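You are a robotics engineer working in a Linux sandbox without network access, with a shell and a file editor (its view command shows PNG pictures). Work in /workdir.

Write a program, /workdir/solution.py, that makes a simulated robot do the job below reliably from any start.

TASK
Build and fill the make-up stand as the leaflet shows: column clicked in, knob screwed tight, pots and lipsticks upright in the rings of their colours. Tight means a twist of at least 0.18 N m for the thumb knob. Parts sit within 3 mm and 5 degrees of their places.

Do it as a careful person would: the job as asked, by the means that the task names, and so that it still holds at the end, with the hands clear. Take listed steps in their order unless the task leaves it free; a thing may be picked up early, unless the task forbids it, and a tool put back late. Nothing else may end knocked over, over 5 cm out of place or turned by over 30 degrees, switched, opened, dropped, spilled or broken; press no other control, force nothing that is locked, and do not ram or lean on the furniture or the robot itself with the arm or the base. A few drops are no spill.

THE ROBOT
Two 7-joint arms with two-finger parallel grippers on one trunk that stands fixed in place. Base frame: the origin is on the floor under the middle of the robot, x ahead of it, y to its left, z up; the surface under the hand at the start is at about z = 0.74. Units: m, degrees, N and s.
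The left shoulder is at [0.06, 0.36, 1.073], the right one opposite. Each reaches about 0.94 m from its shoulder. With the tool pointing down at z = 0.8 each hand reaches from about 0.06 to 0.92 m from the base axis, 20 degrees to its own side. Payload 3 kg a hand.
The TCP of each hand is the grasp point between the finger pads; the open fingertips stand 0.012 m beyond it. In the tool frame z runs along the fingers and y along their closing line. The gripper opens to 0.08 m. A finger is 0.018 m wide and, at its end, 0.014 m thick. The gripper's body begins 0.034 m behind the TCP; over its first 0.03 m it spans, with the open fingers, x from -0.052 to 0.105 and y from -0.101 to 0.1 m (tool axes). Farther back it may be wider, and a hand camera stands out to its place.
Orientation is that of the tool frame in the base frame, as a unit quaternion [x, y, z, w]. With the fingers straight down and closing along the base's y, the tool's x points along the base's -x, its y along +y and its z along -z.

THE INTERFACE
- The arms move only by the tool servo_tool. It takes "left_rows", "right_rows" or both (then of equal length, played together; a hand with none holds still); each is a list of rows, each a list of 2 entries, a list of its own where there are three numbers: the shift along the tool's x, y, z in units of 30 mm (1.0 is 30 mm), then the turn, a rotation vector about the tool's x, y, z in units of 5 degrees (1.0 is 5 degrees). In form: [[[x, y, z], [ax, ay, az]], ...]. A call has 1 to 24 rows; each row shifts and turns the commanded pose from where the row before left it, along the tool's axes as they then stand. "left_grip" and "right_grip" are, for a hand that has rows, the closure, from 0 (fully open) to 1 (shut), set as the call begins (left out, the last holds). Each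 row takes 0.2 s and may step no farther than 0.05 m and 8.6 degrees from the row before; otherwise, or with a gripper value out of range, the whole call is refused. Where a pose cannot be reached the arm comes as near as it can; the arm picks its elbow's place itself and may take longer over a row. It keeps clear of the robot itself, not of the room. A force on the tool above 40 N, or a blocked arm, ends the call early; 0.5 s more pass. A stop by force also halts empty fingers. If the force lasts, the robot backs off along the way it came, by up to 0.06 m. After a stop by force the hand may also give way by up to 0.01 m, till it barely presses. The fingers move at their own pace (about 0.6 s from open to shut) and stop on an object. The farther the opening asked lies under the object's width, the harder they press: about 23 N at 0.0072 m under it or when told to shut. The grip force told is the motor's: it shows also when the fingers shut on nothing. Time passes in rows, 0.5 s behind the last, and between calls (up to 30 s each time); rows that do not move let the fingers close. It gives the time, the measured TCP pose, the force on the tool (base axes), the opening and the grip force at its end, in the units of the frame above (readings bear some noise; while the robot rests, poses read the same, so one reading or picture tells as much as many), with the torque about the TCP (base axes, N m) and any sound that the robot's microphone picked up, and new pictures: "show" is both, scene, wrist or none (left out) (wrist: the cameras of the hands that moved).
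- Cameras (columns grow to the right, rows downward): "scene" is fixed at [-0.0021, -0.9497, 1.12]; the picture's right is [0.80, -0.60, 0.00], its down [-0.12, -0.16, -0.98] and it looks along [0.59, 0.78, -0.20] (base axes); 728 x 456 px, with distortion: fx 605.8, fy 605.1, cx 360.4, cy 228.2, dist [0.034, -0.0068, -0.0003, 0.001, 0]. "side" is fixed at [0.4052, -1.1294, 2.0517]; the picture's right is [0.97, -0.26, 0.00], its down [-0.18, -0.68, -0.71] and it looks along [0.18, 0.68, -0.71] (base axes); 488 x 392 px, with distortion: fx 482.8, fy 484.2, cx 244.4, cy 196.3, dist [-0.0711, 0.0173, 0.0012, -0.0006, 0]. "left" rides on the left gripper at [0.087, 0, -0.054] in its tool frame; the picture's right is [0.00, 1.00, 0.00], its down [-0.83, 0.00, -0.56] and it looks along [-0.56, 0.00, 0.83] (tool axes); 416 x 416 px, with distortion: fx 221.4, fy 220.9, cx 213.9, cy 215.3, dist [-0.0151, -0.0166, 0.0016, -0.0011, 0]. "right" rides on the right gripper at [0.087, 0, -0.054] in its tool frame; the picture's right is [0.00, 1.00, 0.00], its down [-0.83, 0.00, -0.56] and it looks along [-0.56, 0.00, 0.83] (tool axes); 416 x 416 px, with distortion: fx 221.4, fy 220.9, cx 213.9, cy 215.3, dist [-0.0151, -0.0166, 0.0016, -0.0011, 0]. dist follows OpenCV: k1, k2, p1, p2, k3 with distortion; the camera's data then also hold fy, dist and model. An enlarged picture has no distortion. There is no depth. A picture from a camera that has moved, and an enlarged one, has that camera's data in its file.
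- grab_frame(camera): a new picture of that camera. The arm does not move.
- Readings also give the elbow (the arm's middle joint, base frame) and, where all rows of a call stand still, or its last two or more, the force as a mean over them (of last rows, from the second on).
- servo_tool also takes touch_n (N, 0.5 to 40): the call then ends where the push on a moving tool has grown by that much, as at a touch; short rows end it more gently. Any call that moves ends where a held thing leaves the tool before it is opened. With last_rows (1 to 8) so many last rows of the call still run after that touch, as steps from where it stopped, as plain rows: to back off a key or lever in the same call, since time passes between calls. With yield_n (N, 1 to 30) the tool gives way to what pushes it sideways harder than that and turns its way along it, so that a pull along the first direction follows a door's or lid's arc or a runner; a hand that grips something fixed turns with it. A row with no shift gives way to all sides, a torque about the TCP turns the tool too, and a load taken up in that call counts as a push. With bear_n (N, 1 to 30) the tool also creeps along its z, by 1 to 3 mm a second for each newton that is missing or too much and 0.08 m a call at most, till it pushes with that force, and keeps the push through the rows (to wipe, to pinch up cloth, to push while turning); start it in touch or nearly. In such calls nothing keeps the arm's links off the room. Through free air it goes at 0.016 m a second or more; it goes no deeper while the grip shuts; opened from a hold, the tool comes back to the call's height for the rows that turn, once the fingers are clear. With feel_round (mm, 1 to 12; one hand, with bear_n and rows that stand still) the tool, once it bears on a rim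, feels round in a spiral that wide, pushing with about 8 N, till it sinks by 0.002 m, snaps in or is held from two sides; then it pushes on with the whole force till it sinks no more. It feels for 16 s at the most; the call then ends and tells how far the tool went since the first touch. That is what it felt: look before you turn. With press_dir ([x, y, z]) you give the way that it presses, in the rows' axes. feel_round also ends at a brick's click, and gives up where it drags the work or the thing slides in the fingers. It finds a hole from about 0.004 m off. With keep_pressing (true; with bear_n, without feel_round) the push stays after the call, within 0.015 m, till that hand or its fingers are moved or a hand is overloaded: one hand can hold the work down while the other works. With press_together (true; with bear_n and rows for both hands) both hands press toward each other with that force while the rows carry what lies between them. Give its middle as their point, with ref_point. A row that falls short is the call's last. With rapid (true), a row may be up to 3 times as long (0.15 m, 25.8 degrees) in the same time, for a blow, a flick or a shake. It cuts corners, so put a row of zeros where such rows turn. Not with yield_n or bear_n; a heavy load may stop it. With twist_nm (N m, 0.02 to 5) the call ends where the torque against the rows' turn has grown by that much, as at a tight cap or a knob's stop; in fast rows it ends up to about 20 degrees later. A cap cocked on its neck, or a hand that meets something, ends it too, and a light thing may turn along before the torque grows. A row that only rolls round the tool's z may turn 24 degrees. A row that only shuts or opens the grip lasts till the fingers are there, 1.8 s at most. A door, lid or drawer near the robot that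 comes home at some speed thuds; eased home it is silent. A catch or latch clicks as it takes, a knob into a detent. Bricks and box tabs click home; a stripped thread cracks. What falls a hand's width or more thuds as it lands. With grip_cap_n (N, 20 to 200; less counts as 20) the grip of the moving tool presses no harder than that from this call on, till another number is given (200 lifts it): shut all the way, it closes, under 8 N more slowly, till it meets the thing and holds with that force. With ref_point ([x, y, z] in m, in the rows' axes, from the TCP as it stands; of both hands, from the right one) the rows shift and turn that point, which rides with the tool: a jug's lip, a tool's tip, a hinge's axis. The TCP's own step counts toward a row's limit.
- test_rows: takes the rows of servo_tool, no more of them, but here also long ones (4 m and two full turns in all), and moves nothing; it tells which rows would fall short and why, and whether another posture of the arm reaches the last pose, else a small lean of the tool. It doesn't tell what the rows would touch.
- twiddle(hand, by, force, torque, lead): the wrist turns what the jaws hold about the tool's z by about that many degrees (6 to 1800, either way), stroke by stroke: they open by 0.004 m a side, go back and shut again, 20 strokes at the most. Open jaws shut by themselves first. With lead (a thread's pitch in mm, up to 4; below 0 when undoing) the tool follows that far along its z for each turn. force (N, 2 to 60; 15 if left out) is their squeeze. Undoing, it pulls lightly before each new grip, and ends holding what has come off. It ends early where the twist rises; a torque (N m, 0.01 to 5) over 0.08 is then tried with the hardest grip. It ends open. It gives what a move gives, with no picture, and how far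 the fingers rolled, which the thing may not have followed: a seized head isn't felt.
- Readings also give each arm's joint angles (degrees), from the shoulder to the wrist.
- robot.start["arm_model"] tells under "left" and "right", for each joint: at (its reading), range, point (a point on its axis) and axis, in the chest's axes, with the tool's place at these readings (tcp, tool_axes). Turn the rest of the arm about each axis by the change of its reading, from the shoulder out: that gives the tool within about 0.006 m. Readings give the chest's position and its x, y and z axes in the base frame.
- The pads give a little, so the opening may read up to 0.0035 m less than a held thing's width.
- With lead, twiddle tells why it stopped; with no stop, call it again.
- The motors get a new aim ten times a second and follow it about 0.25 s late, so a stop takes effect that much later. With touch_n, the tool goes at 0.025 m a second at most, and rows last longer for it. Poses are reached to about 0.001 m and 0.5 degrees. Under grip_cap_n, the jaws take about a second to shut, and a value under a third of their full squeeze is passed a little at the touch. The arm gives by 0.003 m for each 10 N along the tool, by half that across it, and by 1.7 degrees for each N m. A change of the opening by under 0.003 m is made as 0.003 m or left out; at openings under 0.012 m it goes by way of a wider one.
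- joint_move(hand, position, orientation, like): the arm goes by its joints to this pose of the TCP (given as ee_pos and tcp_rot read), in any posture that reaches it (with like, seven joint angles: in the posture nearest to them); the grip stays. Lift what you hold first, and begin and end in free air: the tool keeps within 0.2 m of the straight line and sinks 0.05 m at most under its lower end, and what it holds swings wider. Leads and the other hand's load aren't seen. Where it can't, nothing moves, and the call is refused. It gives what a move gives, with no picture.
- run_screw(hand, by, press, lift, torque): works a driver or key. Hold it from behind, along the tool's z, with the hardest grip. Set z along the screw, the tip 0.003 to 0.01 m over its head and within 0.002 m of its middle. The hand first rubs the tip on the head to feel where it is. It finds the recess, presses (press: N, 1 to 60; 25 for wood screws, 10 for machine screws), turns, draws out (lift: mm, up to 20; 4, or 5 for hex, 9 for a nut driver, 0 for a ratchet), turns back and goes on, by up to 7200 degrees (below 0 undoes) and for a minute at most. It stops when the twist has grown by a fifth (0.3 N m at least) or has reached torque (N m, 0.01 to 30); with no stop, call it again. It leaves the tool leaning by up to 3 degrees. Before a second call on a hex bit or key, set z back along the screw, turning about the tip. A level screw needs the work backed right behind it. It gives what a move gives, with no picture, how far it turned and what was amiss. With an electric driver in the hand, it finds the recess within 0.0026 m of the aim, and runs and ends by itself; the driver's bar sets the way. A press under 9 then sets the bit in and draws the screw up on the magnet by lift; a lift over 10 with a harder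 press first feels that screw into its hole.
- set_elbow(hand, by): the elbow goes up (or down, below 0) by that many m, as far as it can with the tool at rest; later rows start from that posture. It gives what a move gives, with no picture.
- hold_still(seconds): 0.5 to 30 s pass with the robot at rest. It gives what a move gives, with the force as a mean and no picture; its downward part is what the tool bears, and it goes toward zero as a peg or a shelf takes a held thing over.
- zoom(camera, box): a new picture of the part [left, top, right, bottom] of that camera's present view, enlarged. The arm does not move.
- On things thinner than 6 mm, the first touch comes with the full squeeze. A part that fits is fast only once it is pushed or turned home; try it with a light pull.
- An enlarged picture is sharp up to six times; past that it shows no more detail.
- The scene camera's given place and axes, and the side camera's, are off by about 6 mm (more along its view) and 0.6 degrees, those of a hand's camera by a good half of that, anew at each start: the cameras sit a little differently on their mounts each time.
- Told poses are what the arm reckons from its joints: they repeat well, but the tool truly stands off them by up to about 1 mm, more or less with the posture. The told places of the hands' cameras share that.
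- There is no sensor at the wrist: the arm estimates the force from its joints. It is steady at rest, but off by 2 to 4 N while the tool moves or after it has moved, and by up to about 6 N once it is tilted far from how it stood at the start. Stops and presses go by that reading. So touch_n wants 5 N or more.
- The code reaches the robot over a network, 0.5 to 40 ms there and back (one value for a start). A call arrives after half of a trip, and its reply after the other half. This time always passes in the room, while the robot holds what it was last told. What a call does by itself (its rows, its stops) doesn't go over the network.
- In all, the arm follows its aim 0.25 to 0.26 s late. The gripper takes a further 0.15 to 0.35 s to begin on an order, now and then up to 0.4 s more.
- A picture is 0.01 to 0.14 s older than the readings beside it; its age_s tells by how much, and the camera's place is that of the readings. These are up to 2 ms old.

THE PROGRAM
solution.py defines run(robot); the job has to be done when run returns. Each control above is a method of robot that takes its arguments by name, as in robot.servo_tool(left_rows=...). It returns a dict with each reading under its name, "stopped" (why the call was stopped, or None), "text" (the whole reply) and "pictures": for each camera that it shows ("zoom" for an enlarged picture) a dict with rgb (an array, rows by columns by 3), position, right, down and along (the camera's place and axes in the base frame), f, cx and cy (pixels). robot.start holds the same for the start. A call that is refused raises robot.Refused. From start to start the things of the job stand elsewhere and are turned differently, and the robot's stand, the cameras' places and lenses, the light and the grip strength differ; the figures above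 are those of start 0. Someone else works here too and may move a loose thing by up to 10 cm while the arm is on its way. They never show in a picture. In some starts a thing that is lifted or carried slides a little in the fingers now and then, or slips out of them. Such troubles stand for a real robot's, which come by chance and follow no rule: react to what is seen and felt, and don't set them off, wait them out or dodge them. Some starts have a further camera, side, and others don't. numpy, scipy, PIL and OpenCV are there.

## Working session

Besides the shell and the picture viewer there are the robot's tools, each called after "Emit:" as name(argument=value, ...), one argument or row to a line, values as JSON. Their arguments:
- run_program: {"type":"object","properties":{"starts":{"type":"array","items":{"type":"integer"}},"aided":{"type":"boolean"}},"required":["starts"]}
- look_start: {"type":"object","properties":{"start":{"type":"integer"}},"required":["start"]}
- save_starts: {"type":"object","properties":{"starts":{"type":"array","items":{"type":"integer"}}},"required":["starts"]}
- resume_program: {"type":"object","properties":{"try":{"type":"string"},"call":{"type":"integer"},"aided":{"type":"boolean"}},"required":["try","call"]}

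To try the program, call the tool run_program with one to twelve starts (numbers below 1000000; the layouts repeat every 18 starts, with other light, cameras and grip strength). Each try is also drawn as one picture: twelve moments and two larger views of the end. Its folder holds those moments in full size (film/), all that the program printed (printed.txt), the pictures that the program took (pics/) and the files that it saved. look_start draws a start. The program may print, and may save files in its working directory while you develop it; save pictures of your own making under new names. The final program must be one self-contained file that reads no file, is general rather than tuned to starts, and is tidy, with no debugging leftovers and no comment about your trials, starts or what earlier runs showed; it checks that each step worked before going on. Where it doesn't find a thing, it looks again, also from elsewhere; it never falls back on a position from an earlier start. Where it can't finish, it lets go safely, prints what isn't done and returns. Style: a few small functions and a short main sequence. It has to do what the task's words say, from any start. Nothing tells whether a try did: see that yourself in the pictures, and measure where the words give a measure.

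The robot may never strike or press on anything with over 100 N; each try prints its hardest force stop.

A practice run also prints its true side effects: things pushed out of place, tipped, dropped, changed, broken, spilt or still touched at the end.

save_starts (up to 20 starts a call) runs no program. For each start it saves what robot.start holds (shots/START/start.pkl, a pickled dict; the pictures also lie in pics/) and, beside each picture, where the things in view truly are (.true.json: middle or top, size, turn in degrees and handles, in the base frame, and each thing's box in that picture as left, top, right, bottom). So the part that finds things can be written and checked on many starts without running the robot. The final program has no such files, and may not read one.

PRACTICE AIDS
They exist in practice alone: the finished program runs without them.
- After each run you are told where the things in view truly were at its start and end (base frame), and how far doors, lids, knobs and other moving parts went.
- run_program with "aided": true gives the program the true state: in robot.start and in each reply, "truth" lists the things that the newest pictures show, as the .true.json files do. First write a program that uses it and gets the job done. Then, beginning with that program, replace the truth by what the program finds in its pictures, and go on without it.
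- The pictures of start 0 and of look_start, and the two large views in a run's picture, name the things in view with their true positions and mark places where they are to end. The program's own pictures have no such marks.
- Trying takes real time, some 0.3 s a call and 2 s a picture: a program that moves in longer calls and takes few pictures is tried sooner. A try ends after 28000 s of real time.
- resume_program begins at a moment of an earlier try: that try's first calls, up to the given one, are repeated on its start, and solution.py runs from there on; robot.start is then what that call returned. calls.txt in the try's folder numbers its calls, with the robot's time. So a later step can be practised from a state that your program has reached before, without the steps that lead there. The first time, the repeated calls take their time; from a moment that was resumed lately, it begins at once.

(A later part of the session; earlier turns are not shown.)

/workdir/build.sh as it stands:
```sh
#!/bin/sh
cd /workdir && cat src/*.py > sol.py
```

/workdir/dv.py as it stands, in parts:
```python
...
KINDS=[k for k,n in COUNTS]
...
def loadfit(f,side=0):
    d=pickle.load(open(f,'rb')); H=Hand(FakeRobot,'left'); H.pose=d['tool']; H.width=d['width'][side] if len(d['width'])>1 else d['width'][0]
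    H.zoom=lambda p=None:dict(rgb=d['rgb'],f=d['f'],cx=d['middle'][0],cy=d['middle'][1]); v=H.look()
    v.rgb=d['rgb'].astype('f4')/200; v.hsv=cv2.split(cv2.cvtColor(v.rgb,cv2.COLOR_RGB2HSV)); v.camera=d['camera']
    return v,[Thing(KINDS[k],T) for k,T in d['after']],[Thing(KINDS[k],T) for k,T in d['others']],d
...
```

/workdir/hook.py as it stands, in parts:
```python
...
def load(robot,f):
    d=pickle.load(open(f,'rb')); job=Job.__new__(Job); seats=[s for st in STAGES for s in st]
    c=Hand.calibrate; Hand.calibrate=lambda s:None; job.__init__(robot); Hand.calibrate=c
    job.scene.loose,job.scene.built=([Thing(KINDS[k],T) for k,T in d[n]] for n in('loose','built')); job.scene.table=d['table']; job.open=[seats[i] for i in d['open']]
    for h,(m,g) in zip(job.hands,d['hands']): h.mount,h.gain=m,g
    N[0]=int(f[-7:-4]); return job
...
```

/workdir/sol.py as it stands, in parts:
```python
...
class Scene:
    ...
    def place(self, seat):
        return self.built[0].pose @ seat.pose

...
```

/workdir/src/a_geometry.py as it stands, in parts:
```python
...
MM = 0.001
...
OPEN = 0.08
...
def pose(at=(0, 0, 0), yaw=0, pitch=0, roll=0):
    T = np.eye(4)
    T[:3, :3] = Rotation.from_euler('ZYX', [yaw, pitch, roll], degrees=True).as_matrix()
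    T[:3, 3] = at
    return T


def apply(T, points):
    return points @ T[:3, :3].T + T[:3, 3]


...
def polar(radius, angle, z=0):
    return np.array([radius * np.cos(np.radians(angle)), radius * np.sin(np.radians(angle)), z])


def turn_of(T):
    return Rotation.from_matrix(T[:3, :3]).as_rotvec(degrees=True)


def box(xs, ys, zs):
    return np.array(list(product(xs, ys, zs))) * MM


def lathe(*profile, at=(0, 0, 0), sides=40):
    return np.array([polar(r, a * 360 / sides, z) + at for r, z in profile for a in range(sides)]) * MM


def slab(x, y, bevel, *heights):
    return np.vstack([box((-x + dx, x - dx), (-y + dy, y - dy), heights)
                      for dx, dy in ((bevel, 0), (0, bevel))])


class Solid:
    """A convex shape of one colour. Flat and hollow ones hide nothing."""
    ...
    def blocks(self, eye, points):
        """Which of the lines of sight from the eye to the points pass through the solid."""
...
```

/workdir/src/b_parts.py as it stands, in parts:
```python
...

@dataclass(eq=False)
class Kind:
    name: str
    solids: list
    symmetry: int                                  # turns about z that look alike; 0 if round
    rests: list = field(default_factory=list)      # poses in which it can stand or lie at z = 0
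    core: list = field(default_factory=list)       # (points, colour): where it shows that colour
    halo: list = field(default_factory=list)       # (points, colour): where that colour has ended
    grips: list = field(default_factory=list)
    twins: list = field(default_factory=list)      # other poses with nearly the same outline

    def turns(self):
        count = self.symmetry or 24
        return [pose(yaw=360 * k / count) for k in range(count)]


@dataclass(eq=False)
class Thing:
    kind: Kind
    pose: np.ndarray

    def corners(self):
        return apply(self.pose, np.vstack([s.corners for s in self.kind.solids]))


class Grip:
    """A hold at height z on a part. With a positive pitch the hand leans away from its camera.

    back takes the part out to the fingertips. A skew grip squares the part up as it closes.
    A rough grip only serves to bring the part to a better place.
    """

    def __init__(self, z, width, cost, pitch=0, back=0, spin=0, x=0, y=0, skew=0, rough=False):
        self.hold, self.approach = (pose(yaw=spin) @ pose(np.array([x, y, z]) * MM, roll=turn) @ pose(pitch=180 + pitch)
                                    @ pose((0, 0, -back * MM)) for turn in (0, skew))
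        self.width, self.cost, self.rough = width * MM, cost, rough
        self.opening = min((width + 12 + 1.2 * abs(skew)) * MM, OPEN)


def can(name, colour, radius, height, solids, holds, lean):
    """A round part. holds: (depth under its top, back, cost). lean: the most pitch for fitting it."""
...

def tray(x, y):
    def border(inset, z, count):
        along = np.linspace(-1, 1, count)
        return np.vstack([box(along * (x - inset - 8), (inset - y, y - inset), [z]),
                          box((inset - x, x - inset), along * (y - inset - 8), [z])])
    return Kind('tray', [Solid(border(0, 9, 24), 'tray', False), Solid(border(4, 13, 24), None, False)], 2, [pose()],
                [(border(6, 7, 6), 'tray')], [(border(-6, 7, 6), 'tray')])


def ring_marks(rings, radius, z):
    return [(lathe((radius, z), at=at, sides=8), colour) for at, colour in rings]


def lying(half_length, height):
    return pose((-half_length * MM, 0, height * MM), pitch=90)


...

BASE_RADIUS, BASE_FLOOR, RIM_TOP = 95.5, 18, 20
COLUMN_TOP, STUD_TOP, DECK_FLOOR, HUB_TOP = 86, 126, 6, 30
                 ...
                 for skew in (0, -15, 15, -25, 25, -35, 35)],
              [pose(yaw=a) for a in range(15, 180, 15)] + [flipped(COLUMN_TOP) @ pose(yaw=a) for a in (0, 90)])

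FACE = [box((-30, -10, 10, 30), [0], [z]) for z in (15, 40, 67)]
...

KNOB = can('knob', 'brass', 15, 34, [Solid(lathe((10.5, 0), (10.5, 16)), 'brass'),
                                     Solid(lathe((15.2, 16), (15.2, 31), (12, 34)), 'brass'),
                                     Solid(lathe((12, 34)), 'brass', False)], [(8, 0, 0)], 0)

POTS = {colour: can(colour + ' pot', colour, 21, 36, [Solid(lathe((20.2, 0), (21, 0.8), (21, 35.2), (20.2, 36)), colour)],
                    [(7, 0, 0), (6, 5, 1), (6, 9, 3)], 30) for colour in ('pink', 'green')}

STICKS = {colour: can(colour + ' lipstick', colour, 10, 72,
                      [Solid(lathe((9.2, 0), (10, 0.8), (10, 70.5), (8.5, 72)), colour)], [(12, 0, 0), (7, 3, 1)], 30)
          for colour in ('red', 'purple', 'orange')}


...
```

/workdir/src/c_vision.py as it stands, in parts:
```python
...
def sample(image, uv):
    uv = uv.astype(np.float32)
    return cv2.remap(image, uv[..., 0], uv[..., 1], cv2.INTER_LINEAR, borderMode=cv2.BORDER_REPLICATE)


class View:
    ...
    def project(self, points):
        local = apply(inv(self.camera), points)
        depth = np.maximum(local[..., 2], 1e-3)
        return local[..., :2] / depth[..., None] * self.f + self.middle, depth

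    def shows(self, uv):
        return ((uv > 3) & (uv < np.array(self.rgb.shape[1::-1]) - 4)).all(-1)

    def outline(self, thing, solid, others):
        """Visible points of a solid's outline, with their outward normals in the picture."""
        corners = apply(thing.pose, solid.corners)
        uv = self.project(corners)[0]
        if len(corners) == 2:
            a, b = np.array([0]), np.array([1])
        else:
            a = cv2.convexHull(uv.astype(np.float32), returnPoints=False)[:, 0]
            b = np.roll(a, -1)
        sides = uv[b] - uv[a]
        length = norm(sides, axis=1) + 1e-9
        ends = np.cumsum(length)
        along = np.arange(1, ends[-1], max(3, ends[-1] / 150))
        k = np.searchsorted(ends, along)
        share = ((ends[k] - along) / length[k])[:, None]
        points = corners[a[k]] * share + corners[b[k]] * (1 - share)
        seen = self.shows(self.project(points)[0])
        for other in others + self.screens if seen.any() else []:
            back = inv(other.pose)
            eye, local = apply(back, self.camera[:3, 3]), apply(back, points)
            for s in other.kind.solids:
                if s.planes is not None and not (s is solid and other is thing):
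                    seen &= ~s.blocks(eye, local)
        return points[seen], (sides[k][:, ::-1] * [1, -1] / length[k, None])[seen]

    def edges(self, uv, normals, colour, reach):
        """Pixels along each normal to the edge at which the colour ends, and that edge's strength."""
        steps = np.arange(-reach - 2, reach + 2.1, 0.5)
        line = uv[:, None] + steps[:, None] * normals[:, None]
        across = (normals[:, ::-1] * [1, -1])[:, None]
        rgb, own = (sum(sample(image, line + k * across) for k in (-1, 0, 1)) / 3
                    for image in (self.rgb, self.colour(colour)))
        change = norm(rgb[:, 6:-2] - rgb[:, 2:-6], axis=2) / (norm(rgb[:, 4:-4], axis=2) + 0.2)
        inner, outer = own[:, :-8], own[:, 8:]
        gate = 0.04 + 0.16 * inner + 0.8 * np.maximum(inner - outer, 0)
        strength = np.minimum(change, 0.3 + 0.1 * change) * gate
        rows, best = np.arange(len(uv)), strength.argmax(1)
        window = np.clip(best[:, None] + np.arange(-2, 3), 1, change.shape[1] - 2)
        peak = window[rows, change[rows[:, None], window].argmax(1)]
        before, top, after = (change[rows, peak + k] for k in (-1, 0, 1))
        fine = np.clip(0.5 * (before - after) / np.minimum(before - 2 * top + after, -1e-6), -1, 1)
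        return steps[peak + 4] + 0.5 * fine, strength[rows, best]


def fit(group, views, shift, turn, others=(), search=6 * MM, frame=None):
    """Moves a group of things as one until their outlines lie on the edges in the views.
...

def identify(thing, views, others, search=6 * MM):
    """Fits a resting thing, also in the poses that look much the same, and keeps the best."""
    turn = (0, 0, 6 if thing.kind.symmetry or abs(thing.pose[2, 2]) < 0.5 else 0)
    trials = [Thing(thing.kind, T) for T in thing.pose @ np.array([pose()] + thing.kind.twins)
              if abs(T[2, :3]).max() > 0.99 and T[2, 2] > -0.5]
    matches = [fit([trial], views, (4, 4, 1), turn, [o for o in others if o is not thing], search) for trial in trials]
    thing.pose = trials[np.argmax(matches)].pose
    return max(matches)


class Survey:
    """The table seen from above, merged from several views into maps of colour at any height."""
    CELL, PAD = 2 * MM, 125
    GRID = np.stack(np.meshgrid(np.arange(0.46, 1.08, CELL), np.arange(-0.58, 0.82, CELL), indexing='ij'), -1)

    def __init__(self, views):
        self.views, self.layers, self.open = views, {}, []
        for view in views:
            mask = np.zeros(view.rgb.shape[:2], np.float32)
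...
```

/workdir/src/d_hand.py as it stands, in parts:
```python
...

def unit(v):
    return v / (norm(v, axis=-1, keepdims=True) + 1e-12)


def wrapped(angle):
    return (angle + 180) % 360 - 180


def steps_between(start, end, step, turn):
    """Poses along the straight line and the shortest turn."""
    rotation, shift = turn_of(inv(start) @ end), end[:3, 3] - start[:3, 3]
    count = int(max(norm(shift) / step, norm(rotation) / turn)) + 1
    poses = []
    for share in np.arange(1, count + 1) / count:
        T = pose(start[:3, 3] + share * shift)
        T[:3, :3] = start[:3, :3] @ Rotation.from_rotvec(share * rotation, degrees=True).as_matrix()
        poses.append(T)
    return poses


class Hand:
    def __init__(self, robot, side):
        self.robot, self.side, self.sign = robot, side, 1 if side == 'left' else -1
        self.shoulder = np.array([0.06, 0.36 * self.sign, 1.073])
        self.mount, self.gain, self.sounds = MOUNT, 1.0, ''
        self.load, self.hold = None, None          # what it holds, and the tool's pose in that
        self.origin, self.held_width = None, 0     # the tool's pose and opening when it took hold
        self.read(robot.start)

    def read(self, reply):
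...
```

View /workdir/v/a.png

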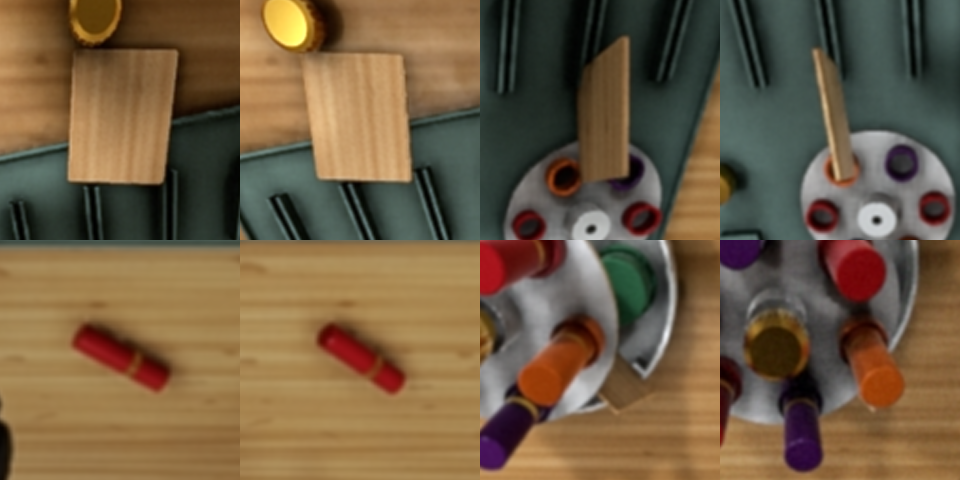

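```bash
cd /workdir && cp -r src src_018 && python3 - <<'E'
s=open('src/a_geometry.py').read()
s=s.replace('''def box(xs, ys, zs):''','''def unit(v):
    return v / (norm(v, axis=-1, keepdims=True) + 1e-12)


def wrapped(angle):
    return (angle + 180) % 360 - 180


def between(start, end, share):
    """A pose on the straight line and the shortest turn."""
    T = pose(start[:3, 3] * (1 - share) + end[:3, 3] * share)
    T[:3, :3] = start[:3, :3] @ Rotation.from_rotvec(share * turn_of(inv(start) @ end), degrees=True).as_matrix()
    return T


def steps_between(start, end, step, turn=5):
    count = int(max(norm(end[:3, 3] - start[:3, 3]) / step, norm(turn_of(inv(start) @ end)) / turn)) + 1
    return [between(start, end, k / count) for k in range(1, count + 1)]


def box(xs, ys, zs):''')
open('src/a_geometry.py','w').write(s)

s=open('src/b_parts.py').read()
a=s.index('@dataclass(eq=False)\nclass Kind'); b=s.index('def tray(x, y)')
s=s[:a]+'''@dataclass(eq=False)
class Kind:
    name: str
    solids: list
    symmetry: int                                  # turns about z that look alike; 0 if round
    rests: list = field(default_factory=list)      # poses in which it can stand or lie at z = 0
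    core: list = field(default_factory=list)       # (points, colour): where it shows that colour
    halo: list = field(default_factory=list)       # (points, colour): where that colour has ended
    grips: list = field(default_factory=list)
    twins: list = field(default_factory=list)      # other poses with nearly the same outline
    mark: np.ndarray = None                        # rows of points across what tells its ends apart

    def turns(self):
        count = self.symmetry or 24
        return np.array([pose(yaw=360 * k / count) for k in range(count)])

    def middle(self):
        corners = np.vstack([s.corners for s in self.solids])
        return (corners.min(0) + corners.max(0)) / 2

    def yaws(self, rest, step):
        """The turns about the vertical that make a difference to a resting part."""
        return range(0, 360, step) if self.symmetry or abs(rest[2, 2]) < 0.9 else [0]


@dataclass(eq=False)
class Thing:
    kind: Kind
    pose: np.ndarray

    def corners(self):
        return apply(self.pose, np.vstack([s.corners for s in self.kind.solids]))

    def middle(self):
        return apply(self.pose, self.kind.middle())


class Grip:
    """A hold at height z on a part. With a positive pitch the hand leans away from its camera.

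    back takes the part out to the fingertips. A skew grip squares the part up as it closes.
    A rough grip only serves to bring the part to a better place.
    """

    def __init__(self, z, width, cost, pitch=0, back=0, spin=0, x=0, y=0, roll=0, skew=0, rough=False):
        self.hold, self.approach = (pose(yaw=spin) @ pose(np.array([x, y, z]) * MM, roll=roll + turn)
                                    @ pose(pitch=180 + pitch) @ pose((0, 0, -back * MM)) for turn in (0, skew))
        self.width, self.cost, self.rough = width * MM, cost, rough
        self.opening = min((width + 12 + 1.2 * abs(skew)) * MM, OPEN)


def lying(half_length, height):
    return pose((-half_length * MM, 0, height * MM), pitch=90)


def flipped(height):
    return pose((0, 0, height * MM), roll=180)


def band(radius, z):
    return np.array([[polar(radius, a, z + dz) for dz in (-3, -1.5, 0, 1.5, 3)] for a in range(0, 360, 15)]) * MM


def can(name, colour, radius, height, solids, holds, lean, waists, mark=None):
    """A round part. holds: (depth under its top, back, cost). lean: the most pitch for fitting it.

    waists: the heights at which it can be taken when it lies or stands on its head.
    """
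    halo = [np.array([polar(radius + 6, a + turn, z) for turn in (-25, 25) for z in (0, height)]) * MM
            for a in (0, 90, 180, 270)] + [lathe((radius / 2, z), sides=4) for z in (-12, height + 12)]
    core = lathe((radius - 3, 3), (radius - 3, height / 2), (radius - 3, height - 1), sides=6)
    grips = [Grip(height - depth, 2 * radius, cost + abs(pitch) / 15, pitch, back, rough=abs(pitch) > lean)
             for depth, back, cost in holds for pitch in (0, 15, -15, 30, -30, 36, 40, 45, -45)]
    grips += [Grip(z, 2 * radius, 3 + back / 5, side * pitch, back, rough=True) for z in waists for back in (0, 5, 10)
              for side in (1, -1) for pitch in (45, 52, 70, 90, 110, 128, 135)]
    return Kind(name, solids, 0, [pose(), lying(height / 2, radius)], [(core, colour)], [(h, colour) for h in halo],
                grips, [flipped(height)], mark)


'''+s[b:]
a=s.index('def lying(half_length, height):',s.index('def ring_marks')); b=s.index('BASE_RADIUS, BASE_FLOOR')
s=s[:a]+s[b:]
s=s.replace("""              [pose(yaw=a) for a in range(15, 180, 15)] + [flipped(COLUMN_TOP) @ pose(yaw=a) for a in (0, 90)])""",
"""              [pose(yaw=a) for a in range(15, 180, 15)] + [flipped(COLUMN_TOP) @ pose(yaw=a) for a in (0, 90)],
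              np.vstack([band(3.8, z)[::3] for z in (104, 112, 120)]))""")
a=s.index('FACE = '); b=s.index('DECK = ')
s=s[:a]+'''FACE = [box((-30, -10, 10, 30), [0], [z]) for z in (15, 40, 60)]
DIVIDER = Kind('divider', [Solid(slab(40, 2, 0, 0, 70), 'wood'), Solid(slab(40, 2, 0, 70), 'wood', False)], 2,
               [pose(), pose((0, 35 * MM, 2 * MM), roll=90)],
               [(row, 'wood') for row in FACE] + [(box((-30, -15, 0, 15, 30), [0], [z]), 'edge') for z in (0, 70)]
               + [(box([x], [0], (15, 30, 45, 60)), 'edge') for x in (-40, 40)],
               [],
               [Grip(63, 4, abs(pitch) / 10 + (x > 0), pitch, x=x) for x in (27, -27) for pitch in (0, 15, -15, 28)]
               + [Grip(35, 70, abs(pitch) / 10 + abs(x) / 20, pitch, 11.5 + abs(pitch) / 6, x=x, roll=roll, rough=True)
                  for roll in (90, -90) for x in (0, 22, -22) for pitch in (0, 15, -15, 30)])

'''+s[b:]
a=s.index("KNOB = can"); b=s.index("TRAYS = ")
s=s[:a]+'''KNOB = can('knob', 'brass', 15, 34, [Solid(lathe((10.5, 0), (10.5, 16)), 'brass'),
                                     Solid(lathe((15.2, 16), (15.2, 31), (12, 34)), 'brass'),
                                     Solid(lathe((12, 34)), 'brass', False)], [(8, 0, 0)], 0, (20, 25))

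POTS = {colour: can(colour + ' pot', colour, 21, 36, [Solid(lathe((20, 0), (20.7, 0.8), (20.7, 35.2), (20, 36)), colour)],
                    [(7, 0, 0), (6, 5, 1), (6, 9, 3)], 30, (10, 26), band(20.7, 25)) for colour in ('pink', 'green')}

STICKS = {colour: can(colour + ' lipstick', colour, 10, 72, [Solid(lathe((9, 0), (9.8, 0.8), (9.8, 70.5), (8.3, 72)), colour)],
                      [(12, 0, 0), (7, 3, 1)], 30, (14, 36, 58), band(9.8, 25)) for colour in ('red', 'purple', 'orange')}

'''+s[b:]
open('src/b_parts.py','w').write(s)

s=open('src/c_vision.py').read()
a=s.index('        seen = self.shows(self.project(points)[0])'); b=s.index('    def edges(')
s=s[:a]+'''        seen = self.sees(points, others, thing, solid)
        return points[seen], (sides[k][:, ::-1] * [1, -1] / length[k, None])[seen]

'''+s[b:]
a=s.index('    def shows(self'); b=s.index('    def outline(')
s=s[:a]+'''    def sees(self, points, others, thing=None, solid=None):
        """Which points are in the picture and not hidden, except by that solid of that thing."""
        uv = self.project(points)[0]
        seen = ((uv > 3) & (uv < np.array(self.rgb.shape[1::-1]) - 4)).all(-1)
        for other in others + self.screens if seen.any() else []:
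            back = inv(other.pose)
            eye, local = apply(back, self.camera[:3, 3]), apply(back, points)
            for s in other.kind.solids:
                if s.planes is not None and not (s is solid and other is thing):
                    seen &= ~s.blocks(eye, local)
        return seen

'''+s[b:]
a=s.index('def identify('); b=s.index('class Survey')
s=s[:a]+'''def marked(thing, views, others):
    """How clearly the views show the band or stud where the thing's pose says it is."""
    if thing.kind.mark is None:
        return 0
    rows, clarity = apply(thing.pose, thing.kind.mark), []
    outward = unit(thing.kind.mark[:, 0] * [1, 1, 0]) @ thing.pose[:3, :3].T
    for view in views:
        facing = (unit(view.camera[:3, 3] - rows[:, 0]) * outward).sum(1)
        seen = view.sees(rows[:, 2], [thing] + others) & (facing > max(0.8 * facing.max(), 0.15))
        if seen.any():
            colours = sample(view.rgb, view.project(rows[seen])[0])
            clarity += list(np.ptp(unit(colours + 0.02), axis=1).max(1))
    return np.minimum(clarity, 0.2).sum() / (len(clarity) + 1) / 0.2


def rest_fit(thing, views, others, search=6 * MM):
    """Fits a thing that keeps its lean and, nearly, its height."""
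    return fit([thing], views, (4, 4, 1), (0, 0, 6 * (len(thing.kind.yaws(thing.pose, 90)) > 1)), others, search)


def identify(thing, views, others):
    """Fits a resting thing, also in the poses that look much the same, and keeps the best."""
    others = [o for o in others if o is not thing and norm(o.pose[:3, 3] - thing.pose[:3, 3]) < 0.15]
    trials = [Thing(thing.kind, T) for T in thing.pose @ np.array([pose()] + thing.kind.twins)
              if abs(T[2, :3]).max() > abs(thing.pose[2, :3]).max() - 0.01]
    matches = [rest_fit(trial, views, others) for trial in trials]
    merits = [match + marked(trial, views, others) - 0.1 * (trial.pose[2, 2] < -0.5) + 0.04 * (trial is trials[0])
              for match, trial in zip(matches, trials)]
    thing.pose = trials[np.argmax(merits)].pose
    return matches[np.argmax(merits)]


'''+s[b:]
open('src/c_vision.py','w').write(s)
s=open('src/d_hand.py').read()
a=s.index('def unit(v)'); b=s.index('class Hand')
open('src/d_hand.py','w').write(s[:a]+s[b:])
E
./build.sh; cat > t19.py <<'E'
# flip evidence on logged surveys and hover views
from dv import *
import glob,sys,collections
R=collections.defaultdict(list)
for d in sorted(glob.glob('runs/018_*')):
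    s=int(d.split('start')[1]); V=pickle.load(open(sorted(glob.glob(d+'/views_*.pkl'))[0],'rb')); st=pickle.load(open(sorted(glob.glob(d+'/state_*.pkl'))[0],'rb'))
    L=[Thing(KINDS[k],T) for k,T in st['loose']]
    for t in L:
        if t.kind.mark is None: continue
        o=[x for x in L if x is not t and norm(x.pose[:3,3]-t.pose[:3,3])<.15]; f=Thing(t.kind,t.pose@[w for w in t.kind.twins if w[2,2]<0][0])
        R[t.kind.name].append((marked(t,V,o),marked(f,V,o)))
    for f in sorted(glob.glob(d+'/fit_*.pkl')):
        if not any(k in f for k in('pot','lipstick','column')): continue
        v,(t,),o,dd=loadfit(f)
        if norm(t.pose[:3,3]-dd['tool'][:3,3])<.085 or dd['tool'][2,3]>.93: continue
        g=Thing(t.kind,t.pose@[w for w in t.kind.twins if w[2,2]<0][0]); R['hover '+t.kind.name].append((marked(t,[v],o),marked(g,[v],o)))
for k,v in sorted(R.items()):
    v=np.array(v); i=np.argsort(v[:,0]-v[:,1]); print(k,len(v),'med',np.median(v,0),'worst',*['%.2f/%.2f'%tuple(x) for x in v[i[:5]]])
E
python3 t19.py
```

```text
column 10 med [0.23 0.21] worst 0.18/0.31 0.26/0.29 0.21/0.22 0.27/0.27 0.24/0.22
green pot 20 med [0.37 0.18] worst 0.31/0.52 0.25/0.42 0.14/0.13 0.43/0.39 0.31/0.23
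hover column 37 med [0.28 0.07] worst 0.07/0.33 0.16/0.37 0.07/0.24 0.24/0.35 0.26/0.37
hover green pot 31 med [0.83 0.21] worst 0.00/0.00 0.00/0.00 0.80/0.73 0.35/0.21 0.50/0.27
hover orange lipstick 10 med [0.82 0.07] worst 0.32/0.08 0.39/0.11 0.36/0.05 0.40/0.05 0.83/0.11
hover pink pot 28 med [0.73 0.19] worst 0.29/0.32 0.26/0.21 0.26/0.20 0.28/0.22 0.33/0.26
hover purple lipstick 11 med [0.83 0.08] worst 0.13/0.08 0.83/0.13 0.83/0.10 0.83/0.09 0.83/0.09
hover red lipstick 10 med [0.83 0.08] worst 0.83/0.13 0.83/0.12 0.83/0.12 0.83/0.10 0.83/0.09
orange lipstick 20 med [0.33 0.04] worst 0.06/0.04 0.17/0.04 0.25/0.06 0.24/0.05 0.31/0.09
pink pot 20 med [0.17 0.09] worst 0.24/0.26 0.14/0.15 0.36/0.37 0.10/0.10 0.19/0.18
purple lipstick 20 med [0.65 0.08] worst 0.33/0.09 0.33/0.08 0.42/0.14 0.42/0.10 0.45/0.06
red lipstick 20 med [0.75 0.07] worst 0.55/0.33 0.31/0.07 0.56/0.16 0.48/0.06 0.54/0.06
```

```bash
cd /workdir && python3 - <<'E'
s=open('src/b_parts.py').read()
s=s.replace('''def band(radius, z):
    return np.array([[polar(radius, a, z + dz) for dz in (-3, -1.5, 0, 1.5, 3)] for a in range(0, 360, 15)]) * MM
''','''def stripe(radius, z, across):
    """Rows of points round a part, each reaching so far to both sides."""
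    row = np.linspace(-1, 1, 9)[:, None] * across + [radius, 0, z]
    return np.array([apply(pose(yaw=a), row) for a in range(0, 360, 15)]) * MM
''')
s=s.replace("np.vstack([band(3.8, z)[::3] for z in (104, 112, 120)])","np.vstack([stripe(3.8, z, (0, 9, 0))[::2] for z in (106, 113, 120)])")
s=s.replace("band(20.7, 25)","stripe(20.7, 25, (0, 0, 5))").replace("band(9.8, 25)","stripe(9.8, 25, (0, 0, 7))")
open('src/b_parts.py','w').write(s)
s=open('src/c_vision.py').read()
a=s.index('    rows, clarity = '); b=s.index('def rest_fit')
s=s[:a]+'''    rows, clarity = apply(thing.pose, thing.kind.mark), []
    outward = unit(thing.kind.mark[:, 4] * [1, 1, 0]) @ thing.pose[:3, :3].T
    for view in views:
        facing = (unit(view.camera[:3, 3] - rows[:, 4]) * outward).sum(1)
        seen = view.sees(rows[:, 4], [thing] + others) & (facing > max(0.8 * facing.max(), 0.15))
        if seen.any():
            tone = np.log(sample(view.rgb, view.project(rows[seen])[0]) + 0.05)
            clarity += list(((tone - tone[:, :1]) * (tone - tone[:, -1:])).sum(2).max(1).clip(0, 0.16) ** 0.5)
    return sum(clarity) / (len(clarity) + 1) / 0.4


'''+s[b:]
open('src/c_vision.py','w').write(s)
E
./build.sh; sed -i 's/for k,v in sorted(R.items()):/print(np.array(R["column"]).T)\nfor k,v in sorted(R.items()):/' t19.py; python3 t19.py
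```

```text
[[0.96 0.95 0.96 0.92 0.24 0.64 0.96 0.89 0.87 0.95]
 [0.2  0.55 0.2  0.54 0.95 0.96 0.52 0.24 0.52 0.46]]
column 10 med [0.94 0.52] worst 0.24/0.95 0.64/0.96 0.87/0.52 0.92/0.54 0.95/0.55
green pot 20 med [0.42 0.08] worst 0.48/0.59 0.42/0.50 0.16/0.22 0.45/0.44 0.25/0.17
hover column 37 med [0.9  0.21] worst 0.29/0.86 0.38/0.83 0.80/0.68 0.88/0.66 0.88/0.59
hover green pot 31 med [0.83 0.21] worst 0.00/0.00 0.00/0.00 0.83/0.78 0.32/0.21 0.83/0.60
hover orange lipstick 10 med [0.83 0.2 ] worst 0.63/0.34 0.52/0.09 0.64/0.09 0.74/0.14 0.83/0.23
hover pink pot 28 med [0.82 0.31] worst 0.70/0.77 0.80/0.71 0.56/0.47 0.62/0.52 0.72/0.58
hover purple lipstick 11 med [0.83 0.12] worst 0.83/0.67 0.83/0.25 0.83/0.21 0.83/0.20 0.83/0.14
hover red lipstick 10 med [0.83 0.23] worst 0.83/0.36 0.83/0.30 0.83/0.28 0.83/0.26 0.83/0.25
orange lipstick 20 med [0.5  0.13] worst 0.11/0.21 0.06/0.01 0.21/0.06 0.60/0.45 0.46/0.29
pink pot 20 med [0.19 0.02] worst 0.06/0.07 0.27/0.28 0.05/0.05 0.11/0.09 0.07/0.04
purple lipstick 20 med [0.75 0.06] worst 0.63/0.36 0.50/0.17 0.50/0.06 0.64/0.18 0.47/0.00
red lipstick 20 med [0.8  0.14] worst 0.44/0.30 0.41/0.13 0.68/0.38 0.44/0.12 0.83/0.50
```

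```bash
cd /workdir && wc -l src/*.py && cat src/a_geometry.py src/b_parts.py
```

```text
  107 src/a_geometry.py
  180 src/b_parts.py
  234 src/c_vision.py
  219 src/d_hand.py
  204 src/e_scene.py
  217 src/f_job.py
 1161 total
"""Builds and fills the make-up stand: column, pots, dividers, deck, knob, lipsticks.

Every part is a set of coloured convex solids. The same solids serve to find the part in
the hand cameras' pictures, to measure its pose by its outline, and to keep the hand clear.
Lengths are in metres, except in the part drawings, which are in millimetres.
"""
from dataclasses import dataclass, field, replace
from functools import cache
from itertools import product

import cv2
import numpy as np
from numpy.linalg import inv, norm
from scipy.spatial import ConvexHull
from scipy.spatial.transform import Rotation

MM = 0.001
TABLE, TRAY = 0.740, 0.747
OPEN = 0.08


class Trouble(Exception):
    """A step did not work; the scene has to be looked at again."""


# ---------------------------------------------------------------- geometry

def pose(at=(0, 0, 0), yaw=0, pitch=0, roll=0):
    T = np.eye(4)
    T[:3, :3] = Rotation.from_euler('ZYX', [yaw, pitch, roll], degrees=True).as_matrix()
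    T[:3, 3] = at
    return T


def apply(T, points):
    return points @ T[:3, :3].T + T[:3, 3]


def raised(T, by):
    return pose((0, 0, by)) @ T


def heading(v):
    return np.degrees(np.arctan2(v[..., 1], v[..., 0]))


def polar(radius, angle, z=0):
    return np.array([radius * np.cos(np.radians(angle)), radius * np.sin(np.radians(angle)), z])


def turn_of(T):
    return Rotation.from_matrix(T[:3, :3]).as_rotvec(degrees=True)


def unit(v):
    return v / (norm(v, axis=-1, keepdims=True) + 1e-12)


def wrapped(angle):
    return (angle + 180) % 360 - 180


def between(start, end, share):
    """A pose on the straight line and the shortest turn."""
    T = pose(start[:3, 3] * (1 - share) + end[:3, 3] * share)
    T[:3, :3] = start[:3, :3] @ Rotation.from_rotvec(share * turn_of(inv(start) @ end), degrees=True).as_matrix()
    return T


def steps_between(start, end, step, turn=5):
    count = int(max(norm(end[:3, 3] - start[:3, 3]) / step, norm(turn_of(inv(start) @ end)) / turn)) + 1
    return [between(start, end, k / count) for k in range(1, count + 1)]


def box(xs, ys, zs):
    return np.array(list(product(xs, ys, zs))) * MM


def lathe(*profile, at=(0, 0, 0), sides=40):
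    return np.array([polar(r, a * 360 / sides, z) + at for r, z in profile for a in range(sides)]) * MM


def slab(x, y, bevel, *heights):
    return np.vstack([box((-x + dx, x - dx), (-y + dy, y - dy), heights)
                      for dx, dy in ((bevel, 0), (0, bevel))])


class Solid:
    """A convex shape of one colour. Flat and hollow ones hide nothing."""

    def __init__(self, corners, colour=None, hides=True):
        self.corners, self.colour, self.planes = corners, colour, None
        if hides:
            self.planes = np.unique(ConvexHull(corners).equations.round(6), axis=0)

    def depth_outside(self, points):
        return (points @ self.planes[:, :3].T + self.planes[:, 3]).max(-1)

    def blocks(self, eye, points):
        """Which of the lines of sight from the eye to the points pass through the solid."""
        start = self.planes[:, :3] @ eye + self.planes[:, 3] + 0.2 * MM
        slope = (points - eye) @ self.planes[:, :3].T + 1e-12
        enter = np.where(slope < 0, -start / slope, 0).max(1)
        leave = np.where(slope > 0, -start / slope, 1).min(1)
        return enter < np.minimum(leave, 0.995)


# ---------------------------------------------------------------- the parts

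@dataclass(eq=False)
class Kind:
    name: str
    solids: list
    symmetry: int                                  # turns about z that look alike; 0 if round
    rests: list = field(default_factory=list)      # poses in which it can stand or lie at z = 0
    core: list = field(default_factory=list)       # (points, colour): where it shows that colour
    halo: list = field(default_factory=list)       # (points, colour): where that colour has ended
    grips: list = field(default_factory=list)
    twins: list = field(default_factory=list)      # other poses with nearly the same outline
    mark: np.ndarray = None                        # rows of points across what tells its ends apart

    def turns(self):
        count = self.symmetry or 24
        return np.array([pose(yaw=360 * k / count) for k in range(count)])

    def middle(self):
        corners = np.vstack([s.corners for s in self.solids])
        return (corners.min(0) + corners.max(0)) / 2

    def yaws(self, rest, step):
        """The turns about the vertical that make a difference to a resting part."""
        return range(0, 360, step) if self.symmetry or abs(rest[2, 2]) < 0.9 else [0]


@dataclass(eq=False)
class Thing:
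    kind: Kind
    pose: np.ndarray

    def corners(self):
        return apply(self.pose, np.vstack([s.corners for s in self.kind.solids]))

    def middle(self):
        return apply(self.pose, self.kind.middle())


class Grip:
    """A hold at height z on a part. With a positive pitch the hand leans away from its camera.

    back takes the part out to the fingertips. A skew grip squares the part up as it closes.
    A rough grip only serves to bring the part to a better place.
    """

    def __init__(self, z, width, cost, pitch=0, back=0, spin=0, x=0, y=0, roll=0, skew=0, rough=False):
        self.hold, self.approach = (pose(yaw=spin) @ pose(np.array([x, y, z]) * MM, roll=roll + turn)
                                    @ pose(pitch=180 + pitch) @ pose((0, 0, -back * MM)) for turn in (0, skew))
        self.width, self.cost, self.rough = width * MM, cost, rough
        self.opening = min((width + 12 + 1.2 * abs(skew)) * MM, OPEN)


def lying(half_length, height):
    return pose((-half_length * MM, 0, height * MM), pitch=90)


def flipped(height):
    return pose((0, 0, height * MM), roll=180)


def stripe(radius, z, across):
    """Rows of points round a part, each reaching so far to both sides."""
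    row = np.linspace(-1, 1, 9)[:, None] * across + [radius, 0, z]
    return np.array([apply(pose(yaw=a), row) for a in range(0, 360, 15)]) * MM


def can(name, colour, radius, height, solids, holds, lean, waists, mark=None):
    """A round part. holds: (depth under its top, back, cost). lean: the most pitch for fitting it.

    waists: the heights at which it can be taken when it lies or stands on its head.
    """
    halo = [np.array([polar(radius + 6, a + turn, z) for turn in (-25, 25) for z in (0, height)]) * MM
            for a in (0, 90, 180, 270)] + [lathe((radius / 2, z), sides=4) for z in (-12, height + 12)]
    core = lathe((radius - 3, 3), (radius - 3, height / 2), (radius - 3, height - 1), sides=6)
    grips = [Grip(height - depth, 2 * radius, cost + abs(pitch) / 15, pitch, back, rough=abs(pitch) > lean)
             for depth, back, cost in holds for pitch in (0, 15, -15, 30, -30, 36, 40, 45, -45)]
    grips += [Grip(z, 2 * radius, 3 + back / 5, side * pitch, back, rough=True) for z in waists for back in (0, 5, 10)
              for side in (1, -1) for pitch in (45, 52, 70, 90, 110, 128, 135)]
    return Kind(name, solids, 0, [pose(), lying(height / 2, radius)], [(core, colour)], [(h, colour) for h in halo],
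                grips, [flipped(height)], mark)


def tray(x, y):
    def border(inset, z, count):
        along = np.linspace(-1, 1, count)
        return np.vstack([box(along * (x - inset - 8), (inset - y, y - inset), [z]),
                          box((inset - x, x - inset), along * (y - inset - 8), [z])])
    return Kind('tray', [Solid(border(0, 9, 24), 'tray', False), Solid(border(4, 13, 24), None, False)], 2, [pose()],
                [(border(6, 7, 6), 'tray')], [(border(-6, 7, 6), 'tray')])


def ring_marks(rings, radius, z):
    return [(lathe((radius, z), at=at, sides=8), colour) for at, colour in rings]


BASE_RADIUS, BASE_FLOOR, RIM_TOP = 95.5, 18, 20
COLUMN_TOP, STUD_TOP, DECK_FLOOR, HUB_TOP = 86, 126, 6, 30
POT_RINGS = [(polar(57, 45 + 90 * k), ('pink', 'green')[k % 2]) for k in range(4)]
STICK_RINGS = [(polar(49, 60 * k), ('red', 'purple', 'orange')[k % 3]) for k in range(6)]

BASE = Kind('base', [Solid(lathe((24.85, 0), (24.85, 7.4), (24, 8.2), at=at), colour, False) for at, colour in POT_RINGS]
            + [Solid(box((-12.3, 12.3), (-7.2, 7.2), [0]), 'dark', False),
               Solid(lathe((BASE_RADIUS, RIM_TOP), sides=96), 'white', False),
               Solid(lathe((BASE_RADIUS, -BASE_FLOOR), (BASE_RADIUS, 0)))],
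            2, [pose((0, 0, BASE_FLOOR * MM))], ring_marks(POT_RINGS, 23.5, 3) + [(lathe((94, 16), sides=16), 'white')],
            ring_marks(POT_RINGS, 34, 3) + [(lathe((110, RIM_TOP), sides=16), 'white')],
            [Grip(22, 3, 0, spin=a + b, y=y) for a in (0, 90) for b in (20, 45, 70) for y in (-94, 94)])

COLUMN = Kind('column', [Solid(slab(17, 17, 2, 0, COLUMN_TOP), 'plastic'),
                         Solid(slab(12, 7, 0, -10, 0), 'plastic'),
                         Solid(slab(11, 6, 0, COLUMN_TOP, 93), 'plastic'),
                         Solid(lathe((3.8, 93), (3.8, STUD_TOP - 1), (3, STUD_TOP), sides=16), 'brass')],
              2, [lying(43, 17), pose((0, 0, 12 * MM))],
              [(box((-11, 11), (-11, 11), heights), 'plastic') for heights in ((6, 30), (56, 80))],
              [(apply(pose(yaw=a), box([23], (-17, 17), (10, 43, 76))), 'plastic') for a in (0, 90, 180, 270)]
              + [(box((-17, 17), (-17, 17), [z]), 'plastic') for z in (-12, 98)],
              [Grip(78, 34, back / 3, -50, back, spin) for spin in (0, 90) for back in (0, 3)]
              + [Grip(z, 34, abs(skew) / 10 + abs(z - 43) / 20 + back / 8, pitch, back, spin, skew=skew, rough=True)
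                 for z in (10, 43, 76) for back in (4, 12)
                 for pitch in (-130, -110, -90, -65, 50, 65, 90, 110, 125, 135) for spin in (0, 90)
                 for skew in (0, -15, 15, -25, 25, -35, 35)],
              [pose(yaw=a) for a in range(15, 180, 15)] + [flipped(COLUMN_TOP) @ pose(yaw=a) for a in (0, 90)],
              np.vstack([stripe(3.8, z, (0, 9, 0))[::2] for z in (106, 113, 120)]))

FACE = [box((-30, -10, 10, 30), [0], [z]) for z in (15, 40, 60)]
DIVIDER = Kind('divider', [Solid(slab(40, 2, 0, 0, 70), 'wood'), Solid(slab(40, 2, 0, 70), 'wood', False)], 2,
               [pose(), pose((0, 35 * MM, 2 * MM), roll=90)],
               [(row, 'wood') for row in FACE] + [(box((-30, -15, 0, 15, 30), [0], [z]), 'edge') for z in (0, 70)]
               + [(box([x], [0], (15, 30, 45, 60)), 'edge') for x in (-40, 40)],
               [],
               [Grip(63, 4, abs(pitch) / 10 + (x > 0), pitch, x=x) for x in (27, -27) for pitch in (0, 15, -15, 28)]
               + [Grip(35, 70, abs(pitch) / 10 + abs(x) / 20, pitch, 11.5 + abs(pitch) / 6, x=x, roll=roll, rough=True)
                  for roll in (90, -90) for x in (0, 22, -22) for pitch in (0, 15, -15, 30)])

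DECK = Kind('deck', [Solid(lathe((13.5, DECK_FLOOR), (13.5, 22), at=at), colour) for at, colour in STICK_RINGS]
            + [Solid(lathe((68, 0), (68, DECK_FLOOR))), Solid(lathe((16, DECK_FLOOR), (16, HUB_TOP))),
               Solid(lathe((68, DECK_FLOOR), sides=96), 'white', False),
               Solid(lathe((16, HUB_TOP)), 'white', False), Solid(lathe((4.5, HUB_TOP)), 'dark', False)],
            2, [pose()], ring_marks(STICK_RINGS, 12, 20), ring_marks(STICK_RINGS, 22, 20),
            [Grip(25, 32, abs(pitch) / 10, pitch, spin=spin) for spin in (0, 60, 120) for pitch in (0, 10, -10, 20)])

KNOB = can('knob', 'brass', 15, 34, [Solid(lathe((10.5, 0), (10.5, 16)), 'brass'),
                                     Solid(lathe((15.2, 16), (15.2, 31), (12, 34)), 'brass'),
                                     Solid(lathe((12, 34)), 'brass', False)], [(8, 0, 0)], 0, (20, 25))

POTS = {colour: can(colour + ' pot', colour, 21, 36, [Solid(lathe((20, 0), (20.7, 0.8), (20.7, 35.2), (20, 36)), colour)],
                    [(7, 0, 0), (6, 5, 1), (6, 9, 3)], 30, (10, 26), stripe(20.7, 25, (0, 0, 5))) for colour in ('pink', 'green')}

STICKS = {colour: can(colour + ' lipstick', colour, 10, 72, [Solid(lathe((9, 0), (9.8, 0.8), (9.8, 70.5), (8.3, 72)), colour)],
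                      [(12, 0, 0), (7, 3, 1)], 30, (14, 36, 58), stripe(9.8, 25, (0, 0, 7))) for colour in ('red', 'purple', 'orange')}

TRAYS = [tray(141, 130), tray(134.5, 118)]

BOARD = np.array([(100, -210, 165), (0, -210, 0), (0, 210, 0), (100, 210, 165)]) * MM
LEAFLET = Kind('leaflet', [Solid(BOARD[k:k + 2], 'white', False) for k in range(3)]
               + [Solid(np.vstack([BOARD, box([172], (-210, 210), (0, 283))]))], 1, [pose()],
               [(box([10], ys, [16]), 'white') for ys in ((-195, -150), (-50, 50), (150, 195))]
               + [(box([-20], (-180, -60, 60, 180), [0]), 'wood')],
               [(box((0, 20), (-235, 235), [0]), 'white')])


@dataclass(eq=False)
class Seat:
    """Where a part belongs, in the frame of the base."""
    kind: Kind
    pose: np.ndarray
    depth: float                                   # how far above that it first meets the stand
    play: float = 2 * MM                           # how far above it may stop under a light push


DECK_SEAT = pose((0, 0, COLUMN_TOP * MM))
STAGES = [[Seat(COLUMN, pose(), 10 * MM, 5 * MM)],
          [Seat(POTS[colour], pose(at * MM), 8 * MM) for at, colour in POT_RINGS],
          [Seat(DIVIDER, pose(polar(52 * MM, a), a), COLUMN_TOP * MM) for a in (0, 90, 180, 270)],
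          [Seat(DECK, DECK_SEAT, 40 * MM)],
          [Seat(KNOB, raised(DECK_SEAT, HUB_TOP * MM), 10 * MM, 9.5 * MM)],
          [Seat(STICKS[colour], DECK_SEAT @ pose((at + [0, 0, DECK_FLOOR]) * MM), 16 * MM) for at, colour in STICK_RINGS]]
```

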